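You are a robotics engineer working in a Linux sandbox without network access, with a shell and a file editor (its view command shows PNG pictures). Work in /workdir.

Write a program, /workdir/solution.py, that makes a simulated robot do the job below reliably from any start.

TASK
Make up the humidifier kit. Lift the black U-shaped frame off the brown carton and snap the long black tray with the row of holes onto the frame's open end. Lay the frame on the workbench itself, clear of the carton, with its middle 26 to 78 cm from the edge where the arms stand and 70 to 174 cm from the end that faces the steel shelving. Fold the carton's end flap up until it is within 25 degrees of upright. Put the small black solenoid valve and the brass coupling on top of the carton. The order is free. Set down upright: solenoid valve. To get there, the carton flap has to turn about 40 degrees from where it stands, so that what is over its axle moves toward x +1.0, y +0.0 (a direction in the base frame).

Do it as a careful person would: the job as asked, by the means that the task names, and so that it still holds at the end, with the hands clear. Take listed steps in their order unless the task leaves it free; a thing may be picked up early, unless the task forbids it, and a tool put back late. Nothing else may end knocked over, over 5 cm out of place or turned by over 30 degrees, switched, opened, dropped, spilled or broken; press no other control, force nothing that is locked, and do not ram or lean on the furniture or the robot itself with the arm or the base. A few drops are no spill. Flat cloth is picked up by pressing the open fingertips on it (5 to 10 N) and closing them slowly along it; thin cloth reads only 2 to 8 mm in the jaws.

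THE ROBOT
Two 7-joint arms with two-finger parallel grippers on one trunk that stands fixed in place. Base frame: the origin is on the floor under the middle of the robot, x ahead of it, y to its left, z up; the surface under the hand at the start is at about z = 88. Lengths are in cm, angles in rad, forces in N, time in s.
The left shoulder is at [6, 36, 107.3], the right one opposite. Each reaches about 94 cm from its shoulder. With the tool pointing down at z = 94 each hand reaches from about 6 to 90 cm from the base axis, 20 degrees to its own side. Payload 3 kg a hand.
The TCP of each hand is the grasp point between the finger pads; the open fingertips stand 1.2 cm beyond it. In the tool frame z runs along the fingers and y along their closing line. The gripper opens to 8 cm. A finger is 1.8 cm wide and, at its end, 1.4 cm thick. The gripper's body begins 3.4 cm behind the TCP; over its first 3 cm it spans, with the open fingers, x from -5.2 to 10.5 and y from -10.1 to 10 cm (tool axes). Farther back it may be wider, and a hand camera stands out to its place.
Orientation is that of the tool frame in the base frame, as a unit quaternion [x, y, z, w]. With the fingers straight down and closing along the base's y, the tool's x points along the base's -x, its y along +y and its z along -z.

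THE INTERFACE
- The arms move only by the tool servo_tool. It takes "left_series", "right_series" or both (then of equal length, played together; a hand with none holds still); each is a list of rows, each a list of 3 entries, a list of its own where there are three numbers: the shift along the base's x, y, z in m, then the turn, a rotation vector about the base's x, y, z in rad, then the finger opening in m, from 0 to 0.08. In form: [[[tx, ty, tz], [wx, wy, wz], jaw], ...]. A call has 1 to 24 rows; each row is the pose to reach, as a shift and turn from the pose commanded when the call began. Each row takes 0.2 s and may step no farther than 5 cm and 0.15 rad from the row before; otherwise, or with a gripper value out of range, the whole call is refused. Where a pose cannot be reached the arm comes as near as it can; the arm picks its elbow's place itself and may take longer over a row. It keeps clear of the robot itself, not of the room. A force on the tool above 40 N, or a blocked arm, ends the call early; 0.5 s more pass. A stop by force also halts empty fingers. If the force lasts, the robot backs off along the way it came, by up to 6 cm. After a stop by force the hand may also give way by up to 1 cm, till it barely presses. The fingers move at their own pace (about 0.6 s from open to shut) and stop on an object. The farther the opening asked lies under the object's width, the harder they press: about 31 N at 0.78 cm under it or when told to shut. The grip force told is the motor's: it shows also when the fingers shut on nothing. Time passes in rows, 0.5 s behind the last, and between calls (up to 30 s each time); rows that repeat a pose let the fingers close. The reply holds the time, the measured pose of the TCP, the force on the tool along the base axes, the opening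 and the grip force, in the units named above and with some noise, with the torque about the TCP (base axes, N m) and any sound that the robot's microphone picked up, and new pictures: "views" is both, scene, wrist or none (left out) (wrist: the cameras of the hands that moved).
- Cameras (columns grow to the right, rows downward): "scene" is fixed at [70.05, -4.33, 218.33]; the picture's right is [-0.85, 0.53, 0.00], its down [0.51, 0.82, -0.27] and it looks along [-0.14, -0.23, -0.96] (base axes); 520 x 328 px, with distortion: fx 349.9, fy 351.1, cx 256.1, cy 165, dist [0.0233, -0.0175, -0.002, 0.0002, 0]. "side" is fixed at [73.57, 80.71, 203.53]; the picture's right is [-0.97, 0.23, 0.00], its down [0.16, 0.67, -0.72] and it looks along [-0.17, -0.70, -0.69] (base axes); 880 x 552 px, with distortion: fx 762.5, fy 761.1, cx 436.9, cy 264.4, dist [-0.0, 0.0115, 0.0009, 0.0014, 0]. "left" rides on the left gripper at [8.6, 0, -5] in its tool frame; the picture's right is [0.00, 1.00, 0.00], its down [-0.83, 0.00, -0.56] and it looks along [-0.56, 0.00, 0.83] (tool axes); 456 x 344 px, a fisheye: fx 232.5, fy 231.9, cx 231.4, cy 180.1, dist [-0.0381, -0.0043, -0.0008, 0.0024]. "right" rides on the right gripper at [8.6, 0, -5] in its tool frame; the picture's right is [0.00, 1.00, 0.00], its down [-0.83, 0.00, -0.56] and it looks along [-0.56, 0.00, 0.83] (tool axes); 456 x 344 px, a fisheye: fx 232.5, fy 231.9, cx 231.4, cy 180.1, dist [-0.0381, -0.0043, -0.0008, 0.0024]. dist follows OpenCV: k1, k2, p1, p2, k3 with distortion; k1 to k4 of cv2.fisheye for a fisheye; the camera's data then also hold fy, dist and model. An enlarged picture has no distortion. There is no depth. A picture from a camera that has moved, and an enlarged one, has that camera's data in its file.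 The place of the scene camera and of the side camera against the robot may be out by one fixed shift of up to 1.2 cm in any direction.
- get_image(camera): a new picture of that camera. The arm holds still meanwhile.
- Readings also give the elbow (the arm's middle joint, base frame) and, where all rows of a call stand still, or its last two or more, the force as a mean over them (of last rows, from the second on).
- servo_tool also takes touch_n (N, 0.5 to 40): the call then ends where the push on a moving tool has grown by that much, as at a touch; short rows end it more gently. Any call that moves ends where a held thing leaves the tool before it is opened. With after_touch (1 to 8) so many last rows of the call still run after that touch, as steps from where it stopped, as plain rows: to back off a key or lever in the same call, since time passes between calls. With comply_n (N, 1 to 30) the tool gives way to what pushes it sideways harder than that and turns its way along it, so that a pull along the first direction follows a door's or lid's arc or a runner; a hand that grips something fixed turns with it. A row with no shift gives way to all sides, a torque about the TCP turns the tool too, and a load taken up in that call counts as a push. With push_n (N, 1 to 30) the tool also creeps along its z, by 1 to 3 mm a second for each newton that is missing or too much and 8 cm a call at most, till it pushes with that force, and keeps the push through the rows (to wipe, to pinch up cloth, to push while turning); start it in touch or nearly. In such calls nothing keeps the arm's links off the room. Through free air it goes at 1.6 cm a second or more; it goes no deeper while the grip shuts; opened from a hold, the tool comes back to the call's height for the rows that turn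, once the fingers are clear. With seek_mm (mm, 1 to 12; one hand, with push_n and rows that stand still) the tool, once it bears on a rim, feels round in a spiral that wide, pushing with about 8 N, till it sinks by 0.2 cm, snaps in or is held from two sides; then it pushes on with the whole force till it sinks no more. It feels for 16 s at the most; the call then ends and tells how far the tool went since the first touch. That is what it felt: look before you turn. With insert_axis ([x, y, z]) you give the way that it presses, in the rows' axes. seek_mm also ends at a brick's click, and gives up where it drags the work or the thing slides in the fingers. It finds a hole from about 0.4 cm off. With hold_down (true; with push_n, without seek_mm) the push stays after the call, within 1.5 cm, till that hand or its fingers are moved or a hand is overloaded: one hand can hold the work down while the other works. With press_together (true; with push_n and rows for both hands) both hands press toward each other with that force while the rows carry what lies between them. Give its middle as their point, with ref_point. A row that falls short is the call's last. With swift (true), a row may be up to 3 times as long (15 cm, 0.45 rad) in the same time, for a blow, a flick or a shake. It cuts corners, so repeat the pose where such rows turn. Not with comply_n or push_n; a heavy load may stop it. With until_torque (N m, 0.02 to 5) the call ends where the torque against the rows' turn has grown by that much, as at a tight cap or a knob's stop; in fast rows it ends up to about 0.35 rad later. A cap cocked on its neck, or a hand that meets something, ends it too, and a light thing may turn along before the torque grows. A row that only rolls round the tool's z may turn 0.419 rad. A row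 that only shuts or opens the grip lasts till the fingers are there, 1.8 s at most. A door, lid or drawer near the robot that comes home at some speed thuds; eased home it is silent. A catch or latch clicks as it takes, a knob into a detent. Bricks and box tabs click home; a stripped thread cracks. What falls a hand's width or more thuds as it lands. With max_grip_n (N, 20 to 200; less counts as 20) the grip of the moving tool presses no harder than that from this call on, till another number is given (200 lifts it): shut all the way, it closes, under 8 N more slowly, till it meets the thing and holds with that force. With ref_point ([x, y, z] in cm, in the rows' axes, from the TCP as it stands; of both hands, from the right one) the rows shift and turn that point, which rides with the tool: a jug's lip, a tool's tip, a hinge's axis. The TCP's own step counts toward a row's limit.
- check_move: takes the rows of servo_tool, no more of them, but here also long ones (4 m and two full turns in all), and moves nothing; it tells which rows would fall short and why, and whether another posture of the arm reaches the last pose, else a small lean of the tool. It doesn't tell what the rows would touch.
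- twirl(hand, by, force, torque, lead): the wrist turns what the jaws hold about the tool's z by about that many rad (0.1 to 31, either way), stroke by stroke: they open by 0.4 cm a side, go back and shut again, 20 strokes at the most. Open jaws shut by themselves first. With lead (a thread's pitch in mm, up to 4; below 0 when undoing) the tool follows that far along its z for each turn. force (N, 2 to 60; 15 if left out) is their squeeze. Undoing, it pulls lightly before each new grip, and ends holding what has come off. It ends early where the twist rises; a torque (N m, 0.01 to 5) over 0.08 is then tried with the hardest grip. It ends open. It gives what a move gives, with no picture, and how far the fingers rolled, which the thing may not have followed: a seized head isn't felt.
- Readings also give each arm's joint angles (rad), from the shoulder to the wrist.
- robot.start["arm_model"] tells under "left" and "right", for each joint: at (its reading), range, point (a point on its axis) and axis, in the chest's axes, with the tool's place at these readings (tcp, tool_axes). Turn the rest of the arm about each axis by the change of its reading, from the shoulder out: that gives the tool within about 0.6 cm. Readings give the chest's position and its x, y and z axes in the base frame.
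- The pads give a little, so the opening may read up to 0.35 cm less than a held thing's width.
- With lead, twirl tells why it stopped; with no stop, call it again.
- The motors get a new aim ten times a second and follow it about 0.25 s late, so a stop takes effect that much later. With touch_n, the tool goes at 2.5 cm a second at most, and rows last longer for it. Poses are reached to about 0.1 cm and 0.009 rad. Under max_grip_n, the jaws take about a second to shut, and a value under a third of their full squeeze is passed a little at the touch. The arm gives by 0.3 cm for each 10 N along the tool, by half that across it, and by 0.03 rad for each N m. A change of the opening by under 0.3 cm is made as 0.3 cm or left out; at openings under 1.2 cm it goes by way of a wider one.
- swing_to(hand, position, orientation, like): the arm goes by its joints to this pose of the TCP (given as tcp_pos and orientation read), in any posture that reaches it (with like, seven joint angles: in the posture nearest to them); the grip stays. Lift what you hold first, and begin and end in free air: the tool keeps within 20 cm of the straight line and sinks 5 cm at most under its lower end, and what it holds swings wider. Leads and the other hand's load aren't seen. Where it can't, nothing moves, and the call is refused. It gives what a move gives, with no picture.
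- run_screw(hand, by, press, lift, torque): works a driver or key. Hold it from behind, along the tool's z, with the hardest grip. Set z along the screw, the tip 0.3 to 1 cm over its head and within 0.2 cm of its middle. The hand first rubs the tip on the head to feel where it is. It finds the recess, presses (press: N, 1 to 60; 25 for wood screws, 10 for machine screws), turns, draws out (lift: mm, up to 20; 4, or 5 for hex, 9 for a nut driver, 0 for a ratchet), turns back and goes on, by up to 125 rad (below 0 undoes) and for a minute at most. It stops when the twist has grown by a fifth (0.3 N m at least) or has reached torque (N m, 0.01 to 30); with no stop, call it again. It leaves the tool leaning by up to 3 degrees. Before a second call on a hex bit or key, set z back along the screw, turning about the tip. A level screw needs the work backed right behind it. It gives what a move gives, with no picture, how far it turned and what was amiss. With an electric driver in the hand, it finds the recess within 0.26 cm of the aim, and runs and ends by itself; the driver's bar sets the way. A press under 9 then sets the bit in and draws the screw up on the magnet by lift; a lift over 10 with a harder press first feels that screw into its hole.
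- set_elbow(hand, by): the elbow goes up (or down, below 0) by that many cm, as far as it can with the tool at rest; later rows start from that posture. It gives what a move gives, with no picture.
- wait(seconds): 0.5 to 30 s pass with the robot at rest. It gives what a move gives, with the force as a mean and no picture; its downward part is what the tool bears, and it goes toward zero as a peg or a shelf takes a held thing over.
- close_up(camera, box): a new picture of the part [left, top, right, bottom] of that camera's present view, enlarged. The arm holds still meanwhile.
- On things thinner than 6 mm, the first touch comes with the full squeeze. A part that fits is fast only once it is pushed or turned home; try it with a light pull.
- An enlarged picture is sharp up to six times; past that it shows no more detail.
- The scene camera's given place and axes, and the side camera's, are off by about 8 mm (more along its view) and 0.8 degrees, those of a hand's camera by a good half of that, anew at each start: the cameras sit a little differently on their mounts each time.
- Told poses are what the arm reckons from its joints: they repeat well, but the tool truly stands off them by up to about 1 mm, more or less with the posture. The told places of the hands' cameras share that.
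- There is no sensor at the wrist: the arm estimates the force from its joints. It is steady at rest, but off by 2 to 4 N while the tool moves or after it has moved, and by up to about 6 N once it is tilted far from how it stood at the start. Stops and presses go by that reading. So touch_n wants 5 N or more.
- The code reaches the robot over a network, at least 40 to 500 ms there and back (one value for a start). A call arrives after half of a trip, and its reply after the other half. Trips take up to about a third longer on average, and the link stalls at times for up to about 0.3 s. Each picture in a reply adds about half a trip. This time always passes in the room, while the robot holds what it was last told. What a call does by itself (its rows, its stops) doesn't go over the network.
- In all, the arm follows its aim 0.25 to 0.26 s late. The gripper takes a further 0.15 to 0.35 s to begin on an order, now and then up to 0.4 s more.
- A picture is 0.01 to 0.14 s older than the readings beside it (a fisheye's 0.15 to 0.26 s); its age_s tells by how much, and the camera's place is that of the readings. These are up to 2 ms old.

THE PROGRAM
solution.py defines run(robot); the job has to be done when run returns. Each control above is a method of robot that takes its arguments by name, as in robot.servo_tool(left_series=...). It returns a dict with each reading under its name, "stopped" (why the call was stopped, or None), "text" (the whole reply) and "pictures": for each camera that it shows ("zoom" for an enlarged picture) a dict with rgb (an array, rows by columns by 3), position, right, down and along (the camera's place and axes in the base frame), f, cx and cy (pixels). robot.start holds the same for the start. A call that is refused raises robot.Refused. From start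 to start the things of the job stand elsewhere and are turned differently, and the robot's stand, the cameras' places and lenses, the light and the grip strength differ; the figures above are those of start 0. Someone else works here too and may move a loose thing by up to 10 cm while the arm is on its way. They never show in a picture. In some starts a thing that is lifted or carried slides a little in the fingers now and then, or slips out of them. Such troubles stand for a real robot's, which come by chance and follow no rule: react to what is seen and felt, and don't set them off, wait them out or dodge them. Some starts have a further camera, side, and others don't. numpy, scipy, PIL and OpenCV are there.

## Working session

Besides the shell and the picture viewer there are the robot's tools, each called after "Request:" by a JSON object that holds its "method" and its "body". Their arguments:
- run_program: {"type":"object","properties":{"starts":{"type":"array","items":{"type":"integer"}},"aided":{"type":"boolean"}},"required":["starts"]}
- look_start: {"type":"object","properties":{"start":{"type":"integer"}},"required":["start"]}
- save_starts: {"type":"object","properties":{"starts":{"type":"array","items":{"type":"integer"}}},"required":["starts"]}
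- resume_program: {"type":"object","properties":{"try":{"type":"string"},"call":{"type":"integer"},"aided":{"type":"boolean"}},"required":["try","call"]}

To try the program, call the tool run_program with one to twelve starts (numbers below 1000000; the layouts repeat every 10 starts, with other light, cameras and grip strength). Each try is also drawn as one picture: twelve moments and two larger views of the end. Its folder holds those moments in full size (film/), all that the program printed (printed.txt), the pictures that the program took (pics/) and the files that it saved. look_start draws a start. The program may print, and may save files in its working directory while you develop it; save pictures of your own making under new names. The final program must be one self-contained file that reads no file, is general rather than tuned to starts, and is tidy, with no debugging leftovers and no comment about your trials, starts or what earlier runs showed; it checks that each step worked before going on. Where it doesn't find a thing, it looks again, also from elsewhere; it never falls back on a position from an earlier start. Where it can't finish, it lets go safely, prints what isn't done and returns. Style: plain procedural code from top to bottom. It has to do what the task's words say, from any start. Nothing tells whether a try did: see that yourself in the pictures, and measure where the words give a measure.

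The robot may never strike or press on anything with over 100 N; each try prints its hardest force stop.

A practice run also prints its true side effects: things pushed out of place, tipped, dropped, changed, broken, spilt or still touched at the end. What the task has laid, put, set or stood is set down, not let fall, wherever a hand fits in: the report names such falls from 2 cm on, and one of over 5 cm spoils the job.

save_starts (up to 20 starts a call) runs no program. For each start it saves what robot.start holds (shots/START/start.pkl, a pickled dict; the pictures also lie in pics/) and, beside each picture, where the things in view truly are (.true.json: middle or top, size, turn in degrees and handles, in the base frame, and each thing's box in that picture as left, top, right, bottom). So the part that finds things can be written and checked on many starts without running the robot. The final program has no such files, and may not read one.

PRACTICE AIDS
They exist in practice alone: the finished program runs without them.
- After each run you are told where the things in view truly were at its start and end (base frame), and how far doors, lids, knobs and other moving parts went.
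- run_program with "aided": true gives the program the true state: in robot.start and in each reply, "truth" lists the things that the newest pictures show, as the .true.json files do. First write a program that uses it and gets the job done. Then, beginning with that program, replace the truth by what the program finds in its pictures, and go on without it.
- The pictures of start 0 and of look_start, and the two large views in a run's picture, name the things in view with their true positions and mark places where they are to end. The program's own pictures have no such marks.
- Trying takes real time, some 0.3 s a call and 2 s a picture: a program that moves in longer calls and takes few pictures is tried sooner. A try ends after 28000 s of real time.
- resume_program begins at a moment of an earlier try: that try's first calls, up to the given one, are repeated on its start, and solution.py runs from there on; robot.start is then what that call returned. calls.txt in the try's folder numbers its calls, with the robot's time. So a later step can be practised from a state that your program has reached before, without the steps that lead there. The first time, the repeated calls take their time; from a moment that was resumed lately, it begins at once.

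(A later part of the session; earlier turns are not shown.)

Request:
{"method": "run_program", "body": {"starts": [70,71,72,73,74,75,76,77,78,79]}}

```text
start 70: the program ran to its end; ended at 622 s after 399 calls; force stops 0; side effects: none; picture: runs/059_start70/film.png
truly, at the start (base frame, cm): new pad frame middle [53.0, -4.8, 95.8], turned 180.0 degrees; grey workbench top [82.0, -35.0, 88.0], turned -90.0 degrees; carton flap middle [31.1, -2.0, 89.7], turned to 45.0 degrees (shut 0.0, open 170.0); brass coupling middle [67.0, -82.8, 89.4], turned 117.0 degrees; water panel carton middle [50.1, -2.0, 90.5], turned 0.0 degrees; solenoid valve middle [78.6, -31.0, 90.9], turned 80.0 degrees; clean distribution tray middle [55.0, -35.0, 90.5], turned 0.0 degrees; tuck tongue middle [30.1, -2.0, 91.9], turned to -0.0 degrees (shut 0.0, open 95.0)
truly, at the end (base frame, cm): new pad frame middle [87.5, 3.9, 91.2], turned -165.0 degrees; grey workbench top [82.0, -35.0, 88.0], turned -90.0 degrees; carton flap middle [32.3, -2.0, 90.3], turned to 18.5 degrees (shut 0.0, open 170.0); brass coupling middle [45.4, -7.1, 94.4], turned 120.0 degrees; water panel carton middle [50.5, -2.0, 90.5], turned 0.0 degrees; solenoid valve middle [57.5, 2.6, 95.9], turned 120.0 degrees; ink pad middle [65.4, 48.5, 88.6], turned -90.0 degrees; cleaning cloth middle [45.5, 70.4, 88.3], its own corners [[31.1, 83.5, 88.3], [32.5, 56.7, 88.6], [59.7, 57.8, 88.1], [59.0, 84.4, 88.3]], 96% lying open
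truly, parts that move: carton flap turns from 0 (shut) to 170 (open) degrees: 45 at the start, 18.5 to 45 on the way, 18.5 at the end; tuck tongue turns from 0 (shut) to 95 (open) degrees: -0 at the start, -0 to 0.3 on the way, 0.3 at the end; ink pad lid turns from 0 (shut) to 180 (open) degrees: 180 at the start, 180 to 180 on the way, 180 at the end; parcel scale tare button slides from 0 (shut) to 2 (open) mm: -0 at the start, -0 to -0 on the way, -0 at the end; spray bottle trigger turns from 0 (shut) to 20 (open) degrees: -0 at the start, -0 to -0 on the way, -0 at the end; power switch turns from 0 (shut) to 70 (open) degrees: 0 at the start, 0 to 0 on the way, 0 at the end; humidity dial turns from 0 (shut) to 270 (open) degrees: 0 at the start, 0 to 0 on the way, 0 at the end; water valve lever turns from 0 (shut) to 90 (open) degrees: 0 at the start, 0 to 0 on the way, 0 at the end
Setback: the valve is no longer where it was.
The kit is made up.

start 71: the program ran to its end; ended at 536 s after 368 calls; force stops 0; side effects: none; picture: runs/059_start71/film.png
truly, at the start (base frame, cm): new pad frame middle [48.0, -4.8, 95.8], turned 180.0 degrees; grey workbench top [77.0, -35.0, 88.0], turned -90.0 degrees; carton flap middle [26.1, -2.0, 89.7], turned to 45.0 degrees (shut 0.0, open 170.0); brass coupling middle [68.6, -58.8, 89.4], turned -162.0 degrees; water panel carton middle [45.1, -2.0, 90.5], turned 0.0 degrees; solenoid valve middle [74.4, -32.6, 90.9], turned -81.0 degrees; clean distribution tray middle [50.0, -35.0, 90.5], turned 0.0 degrees; tuck tongue middle [25.1, -2.0, 91.9], turned to -0.0 degrees (shut 0.0, open 95.0)
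truly, at the end (base frame, cm): new pad frame middle [79.2, 0.0, 91.2], turned -180.0 degrees; grey workbench top [77.0, -35.0, 88.0], turned -90.0 degrees; carton flap middle [27.4, -2.3, 90.3], turned to 18.5 degrees (shut 0.0, open 170.0); brass coupling middle [40.3, -7.3, 94.4], turned -60.0 degrees; water panel carton middle [45.6, -2.2, 90.5], turned 0.0 degrees; solenoid valve middle [53.3, 3.0, 95.9], turned -60.0 degrees; ink pad middle [60.4, 48.5, 88.6], turned -90.0 degrees; rubber stamp middle [64.0, 60.0, 91.9], turned -86.0 degrees; cleaning cloth middle [40.5, 70.4, 88.3], its own corners [[26.1, 83.5, 88.3], [27.5, 56.7, 88.6], [54.7, 57.8, 88.1], [54.0, 84.4, 88.3]], 96% lying open; ink pad lid middle [67.8, 48.5, 88.2], turned to 180.0 degrees (shut 0.0, open 180.0)
truly, parts that move: carton flap turns from 0 (shut) to 170 (open) degrees: 45 at the start, 18.4 to 45 on the way, 18.5 at the end; tuck tongue turns from 0 (shut) to 95 (open) degrees: -0 at the start, -0 to 0.3 on the way, 0.2 at the end; ink pad lid turns from 0 (shut) to 180 (open) degrees: 180 at the start, 180 to 180 on the way, 180 at the end; parcel scale tare button slides from 0 (shut) to 2 (open) mm: -0 at the start, -0 to -0 on the way, -0 at the end; spray bottle trigger turns from 0 (shut) to 20 (open) degrees: -0 at the start, -0 to -0 on the way, -0 at the end; power switch turns from 0 (shut) to 70 (open) degrees: 0 at the start, 0 to 0 on the way, 0 at the end; humidity dial turns from 0 (shut) to 270 (open) degrees: 0 at the start, 0 to 0 on the way, 0 at the end; water valve lever turns from 0 (shut) to 90 (open) degrees: 0 at the start, 0 to 0 on the way, 0 at the end
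The kit is made up.

start 72: the program ran to its end; ended at 583 s after 363 calls; force stops 0; side effects: none; picture: runs/059_start72/film.png
truly, at the start (base frame, cm): new pad frame middle [48.0, -4.8, 95.8], turned 180.0 degrees; grey workbench top [77.0, -35.0, 88.0], turned -90.0 degrees; carton flap middle [26.1, -2.0, 89.7], turned to 45.0 degrees (shut 0.0, open 170.0); brass coupling middle [36.0, -64.9, 89.4], turned -34.0 degrees; water panel carton middle [45.1, -2.0, 90.5], turned 0.0 degrees; solenoid valve middle [54.9, -47.7, 90.9], turned -19.0 degrees; clean distribution tray middle [50.0, -35.0, 90.5], turned 0.0 degrees; tuck tongue middle [25.1, -2.0, 91.9], turned to -0.0 degrees (shut 0.0, open 95.0)
truly, at the end (base frame, cm): new pad frame middle [79.8, -0.4, 91.2], turned 180.0 degrees; grey workbench top [77.0, -35.0, 88.0], turned -90.0 degrees; carton flap middle [27.5, -2.0, 90.3], turned to 18.5 degrees (shut 0.0, open 170.0); brass coupling middle [40.7, -6.9, 94.4], turned 120.0 degrees; water panel carton middle [45.6, -2.0, 90.5], turned 0.0 degrees; solenoid valve middle [53.3, 3.3, 95.9], turned -60.0 degrees; ink pad middle [60.4, 48.5, 88.6], turned -90.0 degrees; rubber stamp middle [64.0, 60.0, 91.9], turned -86.0 degrees; cleaning cloth middle [40.5, 70.4, 88.3], its own corners [[26.1, 83.5, 88.3], [27.5, 56.7, 88.6], [54.7, 57.8, 88.1], [54.0, 84.4, 88.3]], 96% lying open; ink pad lid middle [67.8, 48.5, 88.2], turned to 180.0 degrees (shut 0.0, open 180.0)
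truly, parts that move: carton flap turns from 0 (shut) to 170 (open) degrees: 45 at the start, 18.5 to 45 on the way, 18.5 at the end; tuck tongue turns from 0 (shut) to 95 (open) degrees: -0 at the start, -0 to 0.2 on the way, 0.2 at the end; ink pad lid turns from 0 (shut) to 180 (open) degrees: 180 at the start, 180 to 180 on the way, 180 at the end; spray bottle trigger turns from 0 (shut) to 20 (open) degrees: -0 at the start, -0 to -0 on the way, -0 at the end; power switch turns from 0 (shut) to 70 (open) degrees: 0 at the start, 0 to 0 on the way, 0 at the end; parcel scale tare button slides from 0 (shut) to 2 (open) mm: -0 at the start, -0 to -0 on the way, -0 at the end; water valve lever turns from 0 (shut) to 90 (open) degrees: 0 at the start, 0 to 0 on the way, 0 at the end
The kit is made up.

start 73: the program ran to its end; ended at 556 s after 374 calls; force stops 0; side effects: none; picture: runs/059_start73/film.png
truly, at the start (base frame, cm): new pad frame middle [48.0, -4.8, 95.8], turned 180.0 degrees; grey workbench top [77.0, -35.0, 88.0], turned -90.0 degrees; carton flap middle [26.1, -2.0, 89.7], turned to 45.0 degrees (shut 0.0, open 170.0); brass coupling middle [67.1, -66.9, 89.4], turned -112.0 degrees; water panel carton middle [45.1, -2.0, 90.5], turned 0.0 degrees; solenoid valve middle [73.9, -29.3, 90.9], turned 8.0 degrees; clean distribution tray middle [50.0, -35.0, 90.5], turned 0.0 degrees; tuck tongue middle [25.1, -2.0, 91.9], turned to -0.0 degrees (shut 0.0, open 95.0)
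truly, at the end (base frame, cm): new pad frame middle [80.0, -0.1, 91.2], turned -180.0 degrees; grey workbench top [77.0, -35.0, 88.0], turned -90.0 degrees; carton flap middle [27.2, -1.9, 90.3], turned to 18.5 degrees (shut 0.0, open 170.0); brass coupling middle [40.3, -6.8, 94.4], turned -60.0 degrees; water panel carton middle [45.4, -2.0, 90.5], turned 0.0 degrees; solenoid valve middle [52.9, 3.4, 95.9], turned -60.0 degrees; ink pad middle [60.4, 48.5, 88.6], turned -90.0 degrees; ink pad lid middle [67.8, 48.5, 88.2], turned to 180.0 degrees (shut 0.0, open 180.0)
truly, parts that move: carton flap turns from 0 (shut) to 170 (open) degrees: 45 at the start, 18.5 to 45 on the way, 18.5 at the end; tuck tongue turns from 0 (shut) to 95 (open) degrees: -0 at the start, -0 to 0.1 on the way, 0 at the end; ink pad lid turns from 0 (shut) to 180 (open) degrees: 180 at the start, 180 to 180 on the way, 180 at the end; parcel scale tare button slides from 0 (shut) to 2 (open) mm: -0 at the start, -0 to -0 on the way, -0 at the end; spray bottle trigger turns from 0 (shut) to 20 (open) degrees: -0 at the start, -0 to -0 on the way, -0 at the end; power switch turns from 0 (shut) to 70 (open) degrees: 0 at the start, 0 to 0 on the way, 0 at the end; humidity dial turns from 0 (shut) to 270 (open) degrees: 0 at the start, 0 to 0 on the way, 0 at the end; water valve lever turns from 0 (shut) to 90 (open) degrees: 0 at the start, 0 to 0 on the way, 0 at the end
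The kit is made up.

start 74: the program ran to its end; ended at 498 s after 369 calls; force stops 0; side effects: none; picture: runs/059_start74/film.png
truly, at the start (base frame, cm): new pad frame middle [53.0, -4.8, 95.8], turned 180.0 degrees; grey workbench top [82.0, -35.0, 88.0], turned -90.0 degrees; carton flap middle [31.1, -2.0, 89.7], turned to 45.0 degrees (shut 0.0, open 170.0); brass coupling middle [32.8, -55.9, 89.4], turned 145.0 degrees; water panel carton middle [50.1, -2.0, 90.5], turned 0.0 degrees; solenoid valve middle [79.4, -55.5, 90.9], turned -49.0 degrees; clean distribution tray middle [55.0, -35.0, 90.5], turned 0.0 degrees; tuck tongue middle [30.1, -2.0, 91.9], turned to -0.0 degrees (shut 0.0, open 95.0)
truly, at the end (base frame, cm): new pad frame middle [87.3, 4.0, 91.2], turned -165.0 degrees; grey workbench top [82.0, -35.0, 88.0], turned -90.0 degrees; carton flap middle [32.3, -2.1, 90.3], turned to 18.5 degrees (shut 0.0, open 170.0); brass coupling middle [45.6, -6.9, 94.4], turned -60.0 degrees; water panel carton middle [50.5, -2.0, 90.5], turned 0.0 degrees; solenoid valve middle [58.3, 3.1, 95.9], turned -60.0 degrees; ink pad middle [65.4, 48.5, 88.6], turned -90.0 degrees; cleaning cloth middle [45.5, 70.4, 88.3], its own corners [[31.1, 83.5, 88.3], [32.5, 56.7, 88.6], [59.7, 57.8, 88.1], [59.0, 84.4, 88.3]], 96% lying open
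truly, parts that move: carton flap turns from 0 (shut) to 170 (open) degrees: 45 at the start, 18.4 to 45 on the way, 18.5 at the end; tuck tongue turns from 0 (shut) to 95 (open) degrees: -0 at the start, -0 to 0.3 on the way, 0.2 at the end; spray bottle trigger turns from 0 (shut) to 20 (open) degrees: -0 at the start, -0 to -0 on the way, -0 at the end; ink pad lid turns from 0 (shut) to 180 (open) degrees: 180 at the start, 180 to 180 on the way, 180 at the end; power switch turns from 0 (shut) to 70 (open) degrees: 0 at the start, 0 to 0 on the way, 0 at the end; humidity dial turns from 0 (shut) to 270 (open) degrees: 0 at the start, 0 to 0 on the way, 0 at the end; parcel scale tare button slides from 0 (shut) to 2 (open) mm: -0 at the start, -0 to -0 on the way, -0 at the end; water valve lever turns from 0 (shut) to 90 (open) degrees: 0 at the start, 0 to 0 on the way, 0 at the end
The kit is made up.

start 75: the program ran to its end; ended at 704 s after 412 calls; force stops 0; side effects: none; picture: runs/059_start75/film.png
truly, at the start (base frame, cm): new pad frame middle [48.0, 5.2, 95.8], turned 180.0 degrees; grey workbench top [77.0, -25.0, 88.0], turned -90.0 degrees; carton flap middle [26.1, 8.0, 89.7], turned to 45.0 degrees (shut 0.0, open 170.0); brass coupling middle [41.2, -72.7, 89.4], turned -113.0 degrees; water panel carton middle [45.1, 8.0, 90.5], turned 0.0 degrees; solenoid valve middle [51.8, -34.1, 90.9], turned 6.0 degrees; clean distribution tray middle [50.0, -25.0, 90.5], turned 0.0 degrees
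truly, at the end (base frame, cm): new pad frame middle [79.4, 9.3, 91.2], turned 180.0 degrees; grey workbench top [77.0, -25.0, 88.0], turned -90.0 degrees; carton flap middle [27.3, 8.0, 90.3], turned to 18.5 degrees (shut 0.0, open 170.0); brass coupling middle [40.4, 3.1, 94.4], turned -30.0 degrees; water panel carton middle [45.5, 8.0, 90.5], turned 0.0 degrees; solenoid valve middle [52.6, 12.7, 95.9], turned 150.0 degrees; ink pad middle [60.4, 58.5, 88.6], turned -90.0 degrees; power switch middle [66.4, -89.5, 112.6], turned to 0.0 degrees (shut 0.0, open 70.0)
truly, parts that move: carton flap turns from 0 (shut) to 170 (open) degrees: 45 at the start, 18.5 to 45 on the way, 18.5 at the end; power switch turns from 0 (shut) to 70 (open) degrees: 0 at the start, 0 to 0 on the way, 0 at the end; tuck tongue turns from 0 (shut) to 95 (open) degrees: -0 at the start, -0 to 0.4 on the way, 0.3 at the end; ink pad lid turns from 0 (shut) to 180 (open) degrees: 180 at the start, 180 to 180 on the way, 180 at the end; parcel scale tare button slides from 0 (shut) to 2 (open) mm: -0 at the start, -0 to -0 on the way, -0 at the end; spray bottle trigger turns from 0 (shut) to 20 (open) degrees: -0 at the start, -0 to -0 on the way, -0 at the end; humidity dial turns from 0 (shut) to 270 (open) degrees: 0 at the start, 0 to 0 on the way, 0 at the end; water valve lever turns from 0 (shut) to 90 (open) degrees: 0 at the start, 0 to 0 on the way, 0 at the end
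The kit is made up.

start 76: the program ran to its end; ended at 492 s after 365 calls; force stops 0; side effects: none; picture: runs/059_start76/film.png
truly, at the start (base frame, cm): new pad frame middle [48.0, -4.8, 95.8], turned 180.0 degrees; grey workbench top [77.0, -35.0, 88.0], turned -90.0 degrees; carton flap middle [26.1, -2.0, 89.7], turned to 45.0 degrees (shut 0.0, open 170.0); brass coupling middle [33.1, -82.4, 89.4], turned -106.0 degrees; water panel carton middle [45.1, -2.0, 90.5], turned 0.0 degrees; solenoid valve middle [73.1, -40.7, 90.9], turned 121.0 degrees; tuck tongue middle [25.1, -2.0, 91.9], turned to -0.0 degrees (shut 0.0, open 95.0); clean distribution tray middle [50.0, -35.0, 90.5], turned 0.0 degrees
truly, at the end (base frame, cm): new pad frame middle [79.4, -0.4, 91.2], turned -180.0 degrees; grey workbench top [77.0, -35.0, 88.0], turned -90.0 degrees; carton flap middle [27.1, -2.0, 90.3], turned to 18.5 degrees (shut 0.0, open 170.0); brass coupling middle [40.1, -6.8, 94.4], turned -60.0 degrees; water panel carton middle [45.3, -2.0, 90.5], turned 0.0 degrees; solenoid valve middle [52.2, 3.0, 95.9], turned 120.0 degrees; ink pad middle [60.4, 48.5, 88.6], turned -90.0 degrees; rubber stamp middle [64.0, 60.0, 91.9], turned -86.0 degrees; cleaning cloth middle [40.5, 70.4, 88.3], its own corners [[26.1, 83.5, 88.3], [27.5, 56.7, 88.6], [54.7, 57.8, 88.1], [54.0, 84.4, 88.3]], 96% lying open; ink pad lid middle [67.8, 48.5, 88.2], turned to 180.0 degrees (shut 0.0, open 180.0)
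truly, parts that move: carton flap turns from 0 (shut) to 170 (open) degrees: 45 at the start, 18.5 to 45 on the way, 18.5 at the end; tuck tongue turns from 0 (shut) to 95 (open) degrees: -0 at the start, -0 to 0.1 on the way, 0 at the end; ink pad lid turns from 0 (shut) to 180 (open) degrees: 180 at the start, 180 to 180 on the way, 180 at the end; parcel scale tare button slides from 0 (shut) to 2 (open) mm: -0 at the start, -0 to -0 on the way, -0 at the end; spray bottle trigger turns from 0 (shut) to 20 (open) degrees: -0 at the start, -0 to -0 on the way, -0 at the end; power switch turns from 0 (shut) to 70 (open) degrees: 0 at the start, 0 to 0 on the way, 0 at the end; humidity dial turns from 0 (shut) to 270 (open) degrees: 0 at the start, 0 to 0 on the way, 0 at the end; water valve lever turns from 0 (shut) to 90 (open) degrees: 0 at the start, 0 to 0 on the way, 0 at the end
The kit is made up.

start 77: the program ran to its end; ended at 508 s after 364 calls; force stops 0; side effects: none; picture: runs/059_start77/film.png
truly, at the start (base frame, cm): new pad frame middle [48.0, 0.2, 95.8], turned 180.0 degrees; grey workbench top [77.0, -30.0, 88.0], turned -90.0 degrees; carton flap middle [26.1, 3.0, 89.7], turned to 45.0 degrees (shut 0.0, open 170.0); brass coupling middle [38.7, -70.0, 89.4], turned 134.0 degrees; water panel carton middle [45.1, 3.0, 90.5], turned 0.0 degrees; solenoid valve middle [52.9, -51.2, 90.9], turned -148.0 degrees; clean distribution tray middle [50.0, -30.0, 90.5], turned 0.0 degrees; tuck tongue middle [25.1, 3.0, 91.9], turned to -0.0 degrees (shut 0.0, open 95.0)
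truly, at the end (base frame, cm): new pad frame middle [79.5, 4.8, 91.2], turned -180.0 degrees; grey workbench top [77.0, -30.0, 88.0], turned -90.0 degrees; carton flap middle [27.3, 3.1, 90.3], turned to 19.6 degrees (shut 0.0, open 170.0); brass coupling middle [40.4, -1.8, 94.4], turned 120.0 degrees; water panel carton middle [45.5, 3.0, 90.5], turned 0.0 degrees; solenoid valve middle [53.1, 8.2, 95.9], turned -60.0 degrees; ink pad middle [60.4, 53.5, 88.6], turned -90.0 degrees; ink pad lid middle [67.8, 53.5, 88.2], turned to 180.0 degrees (shut 0.0, open 180.0)
truly, parts that move: carton flap turns from 0 (shut) to 170 (open) degrees: 45 at the start, 19.6 to 45 on the way, 19.6 at the end; tuck tongue turns from 0 (shut) to 95 (open) degrees: -0 at the start, -0 to -0 on the way, -0 at the end; ink pad lid turns from 0 (shut) to 180 (open) degrees: 180 at the start, 180 to 180 on the way, 180 at the end; parcel scale tare button slides from 0 (shut) to 2 (open) mm: -0 at the start, -0 to -0 on the way, -0 at the end; spray bottle trigger turns from 0 (shut) to 20 (open) degrees: -0 at the start, -0 to -0 on the way, -0 at the end; power switch turns from 0 (shut) to 70 (open) degrees: 0 at the start, 0 to 0 on the way, 0 at the end; humidity dial turns from 0 (shut) to 270 (open) degrees: 0 at the start, 0 to 0 on the way, 0 at the end; blower switch turns from 0 (shut) to 70 (open) degrees: 0 at the start, 0 to 0 on the way, 0 at the end
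The kit is made up.

start 78: the program ran to its end; ended at 614 s after 439 calls; force stops 0; side effects: none; picture: runs/059_start78/film.png
truly, at the start (base frame, cm): new pad frame middle [48.0, -4.8, 95.8], turned 180.0 degrees; grey workbench top [77.0, -35.0, 88.0], turned -90.0 degrees; carton flap middle [26.1, -2.0, 89.7], turned to 45.0 degrees (shut 0.0, open 170.0); brass coupling middle [30.4, -63.9, 89.4], turned 52.0 degrees; water panel carton middle [45.1, -2.0, 90.5], turned 0.0 degrees; solenoid valve middle [60.8, -58.8, 90.9], turned -179.0 degrees; clean distribution tray middle [50.0, -35.0, 90.5], turned 0.0 degrees; tuck tongue middle [25.1, -2.0, 91.9], turned to -0.0 degrees (shut 0.0, open 95.0)
truly, at the end (base frame, cm): new pad frame middle [79.8, 8.3, 91.2], turned 180.0 degrees; grey workbench top [77.0, -35.0, 88.0], turned -90.0 degrees; carton flap middle [27.5, -2.1, 90.3], turned to 18.5 degrees (shut 0.0, open 170.0); brass coupling middle [40.7, -7.0, 94.4], turned 120.0 degrees; water panel carton middle [45.6, -2.0, 90.5], turned 0.0 degrees; solenoid valve middle [53.6, 3.2, 95.9], turned -60.0 degrees; ink pad middle [60.4, 48.5, 88.6], turned -90.0 degrees; rubber stamp middle [64.0, 60.0, 91.9], turned -86.0 degrees; cleaning cloth middle [40.6, 70.4, 88.3], its own corners [[26.2, 83.5, 88.3], [27.5, 56.7, 88.6], [54.7, 57.8, 88.1], [54.0, 84.4, 88.3]], 96% lying open; ink pad lid middle [67.8, 48.5, 88.2], turned to 180.0 degrees (shut 0.0, open 180.0)
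truly, parts that move: carton flap turns from 0 (shut) to 170 (open) degrees: 45 at the start, 18.4 to 45 on the way, 18.5 at the end; tuck tongue turns from 0 (shut) to 95 (open) degrees: -0 at the start, -0 to 0.3 on the way, 0.3 at the end; ink pad lid turns from 0 (shut) to 180 (open) degrees: 180 at the start, 180 to 180 on the way, 180 at the end; spray bottle trigger turns from 0 (shut) to 20 (open) degrees: -0 at the start, -0 to -0 on the way, -0 at the end; power switch turns from 0 (shut) to 70 (open) degrees: 0 at the start, 0 to 0 on the way, 0 at the end; humidity dial turns from 0 (shut) to 270 (open) degrees: 0 at the start, 0 to 0 on the way, 0 at the end; parcel scale tare button slides from 0 (shut) to 2 (open) mm: -0 at the start, -0 to -0 on the way, -0 at the end; dial turns from 0 (shut) to 355 (open) degrees: 0 at the start, 0 to 0 on the way, 0 at the end
Setback: the tray did not snap on.
The kit is made up.

start 79: the program ran to its end; ended at 676 s after 499 calls; force stops 0; side effects: none; picture: runs/059_start79/film.png
truly, at the start (base frame, cm): new pad frame middle [48.0, 0.2, 95.8], turned 180.0 degrees; grey workbench top [77.0, -30.0, 88.0], turned -90.0 degrees; carton flap middle [26.1, 3.0, 89.7], turned to 45.0 degrees (shut 0.0, open 170.0); brass coupling middle [58.0, -64.5, 89.4], turned -171.0 degrees; water panel carton middle [45.1, 3.0, 90.5], turned 0.0 degrees; solenoid valve middle [71.7, -25.5, 90.9], turned 33.0 degrees; clean distribution tray middle [50.0, -30.0, 90.5], turned 0.0 degrees; tuck tongue middle [25.1, 3.0, 91.9], turned to -0.0 degrees (shut 0.0, open 95.0)
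truly, at the end (base frame, cm): new pad frame middle [79.8, 4.5, 91.2], turned -180.0 degrees; grey workbench top [77.0, -30.0, 88.0], turned -90.0 degrees; carton flap middle [27.3, 3.0, 90.3], turned to 18.5 degrees (shut 0.0, open 170.0); brass coupling middle [40.5, -2.0, 94.4], turned -60.0 degrees; water panel carton middle [45.5, 3.0, 90.5], turned 0.0 degrees; solenoid valve middle [52.6, 8.7, 95.9], turned 30.0 degrees; ink pad middle [60.4, 53.5, 88.6], turned -90.0 degrees; rubber stamp middle [64.0, 65.0, 91.9], turned -86.0 degrees; ink pad lid middle [67.8, 53.5, 88.2], turned to 180.0 degrees (shut 0.0, open 180.0)
truly, parts that move: carton flap turns from 0 (shut) to 170 (open) degrees: 45 at the start, 18.4 to 45 on the way, 18.5 at the end; tuck tongue turns from 0 (shut) to 95 (open) degrees: -0 at the start, -0 to 0.3 on the way, 0.2 at the end; ink pad lid turns from 0 (shut) to 180 (open) degrees: 180 at the start, 180 to 180 on the way, 180 at the end; parcel scale tare button slides from 0 (shut) to 2 (open) mm: -0 at the start, -0 to -0 on the way, -0 at the end; spray bottle trigger turns from 0 (shut) to 20 (open) degrees: -0 at the start, -0 to -0 on the way, -0 at the end; power switch turns from 0 (shut) to 70 (open) degrees: 0 at the start, 0 to 0 on the way, 0 at the end; humidity dial turns from 0 (shut) to 270 (open) degrees: 0 at the start, 0 to 0 on the way, 0 at the end; blower switch turns from 0 (shut) to 70 (open) degrees: 0 at the start, 0 to 0 on the way, 0 at the end
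Setback: the valve slipped out of the hand.
Setback: the coupling slipped out of the hand.
Setback: the coupling slipped out of the hand.
Setback: the coupling slipped out of the hand.
The kit is made up.
```

```bash
cd /workdir && ls runs/059_start70/film runs/059_start70/pics | head -30; python3 - <<'E'
import cv2,numpy as np
ims=[]
for s in range(70,80):
    im=cv2.imread(f'runs/059_start{s}/film.png');t=im[600:,:640].copy()
    cv2.putText(t,str(s),(5,25),0,0.9,(255,255,255),2);ims.append(t)
cv2.imwrite('v/t.png',np.vstack([np.hstack(ims[i:i+2]) for i in range(0,4,2)]))
import glob
ims=[]
for s in range(70,80):
    f=sorted(glob.glob(f'runs/059_start{s}/pics/*_left.png'))[-1]
    t=(255*(cv2.imread(f)/255.)**.7).astype(np.uint8);cv2.putText(t,str(s),(5,25),0,0.9,(255,255,255),2);ims.append(t)
ims+= [ims[0]*0]*2
cv2.imwrite('v/t2.png',np.vstack([np.hstack(ims[i:i+4]) for i in range(0,12,4)]))
E
```

```text
runs/059_start70/film:
00_0s.png
01_24s.png
02_55s.png
03_102s.png
04_127s.png
05_160s.png
06_219s.png
07_272s.png
08_340s.png
09_427s.png
10_525s.png
11_622s.png

runs/059_start70/pics:
000_left.json
000_left.png
000_right.json
000_right.png
000_scene.json
000_scene.png
000_side.json
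000_side.png
008_left.json
008_left.png
010_right.json
010_right.png
016_left.json
016_left.png
021_left.json
```

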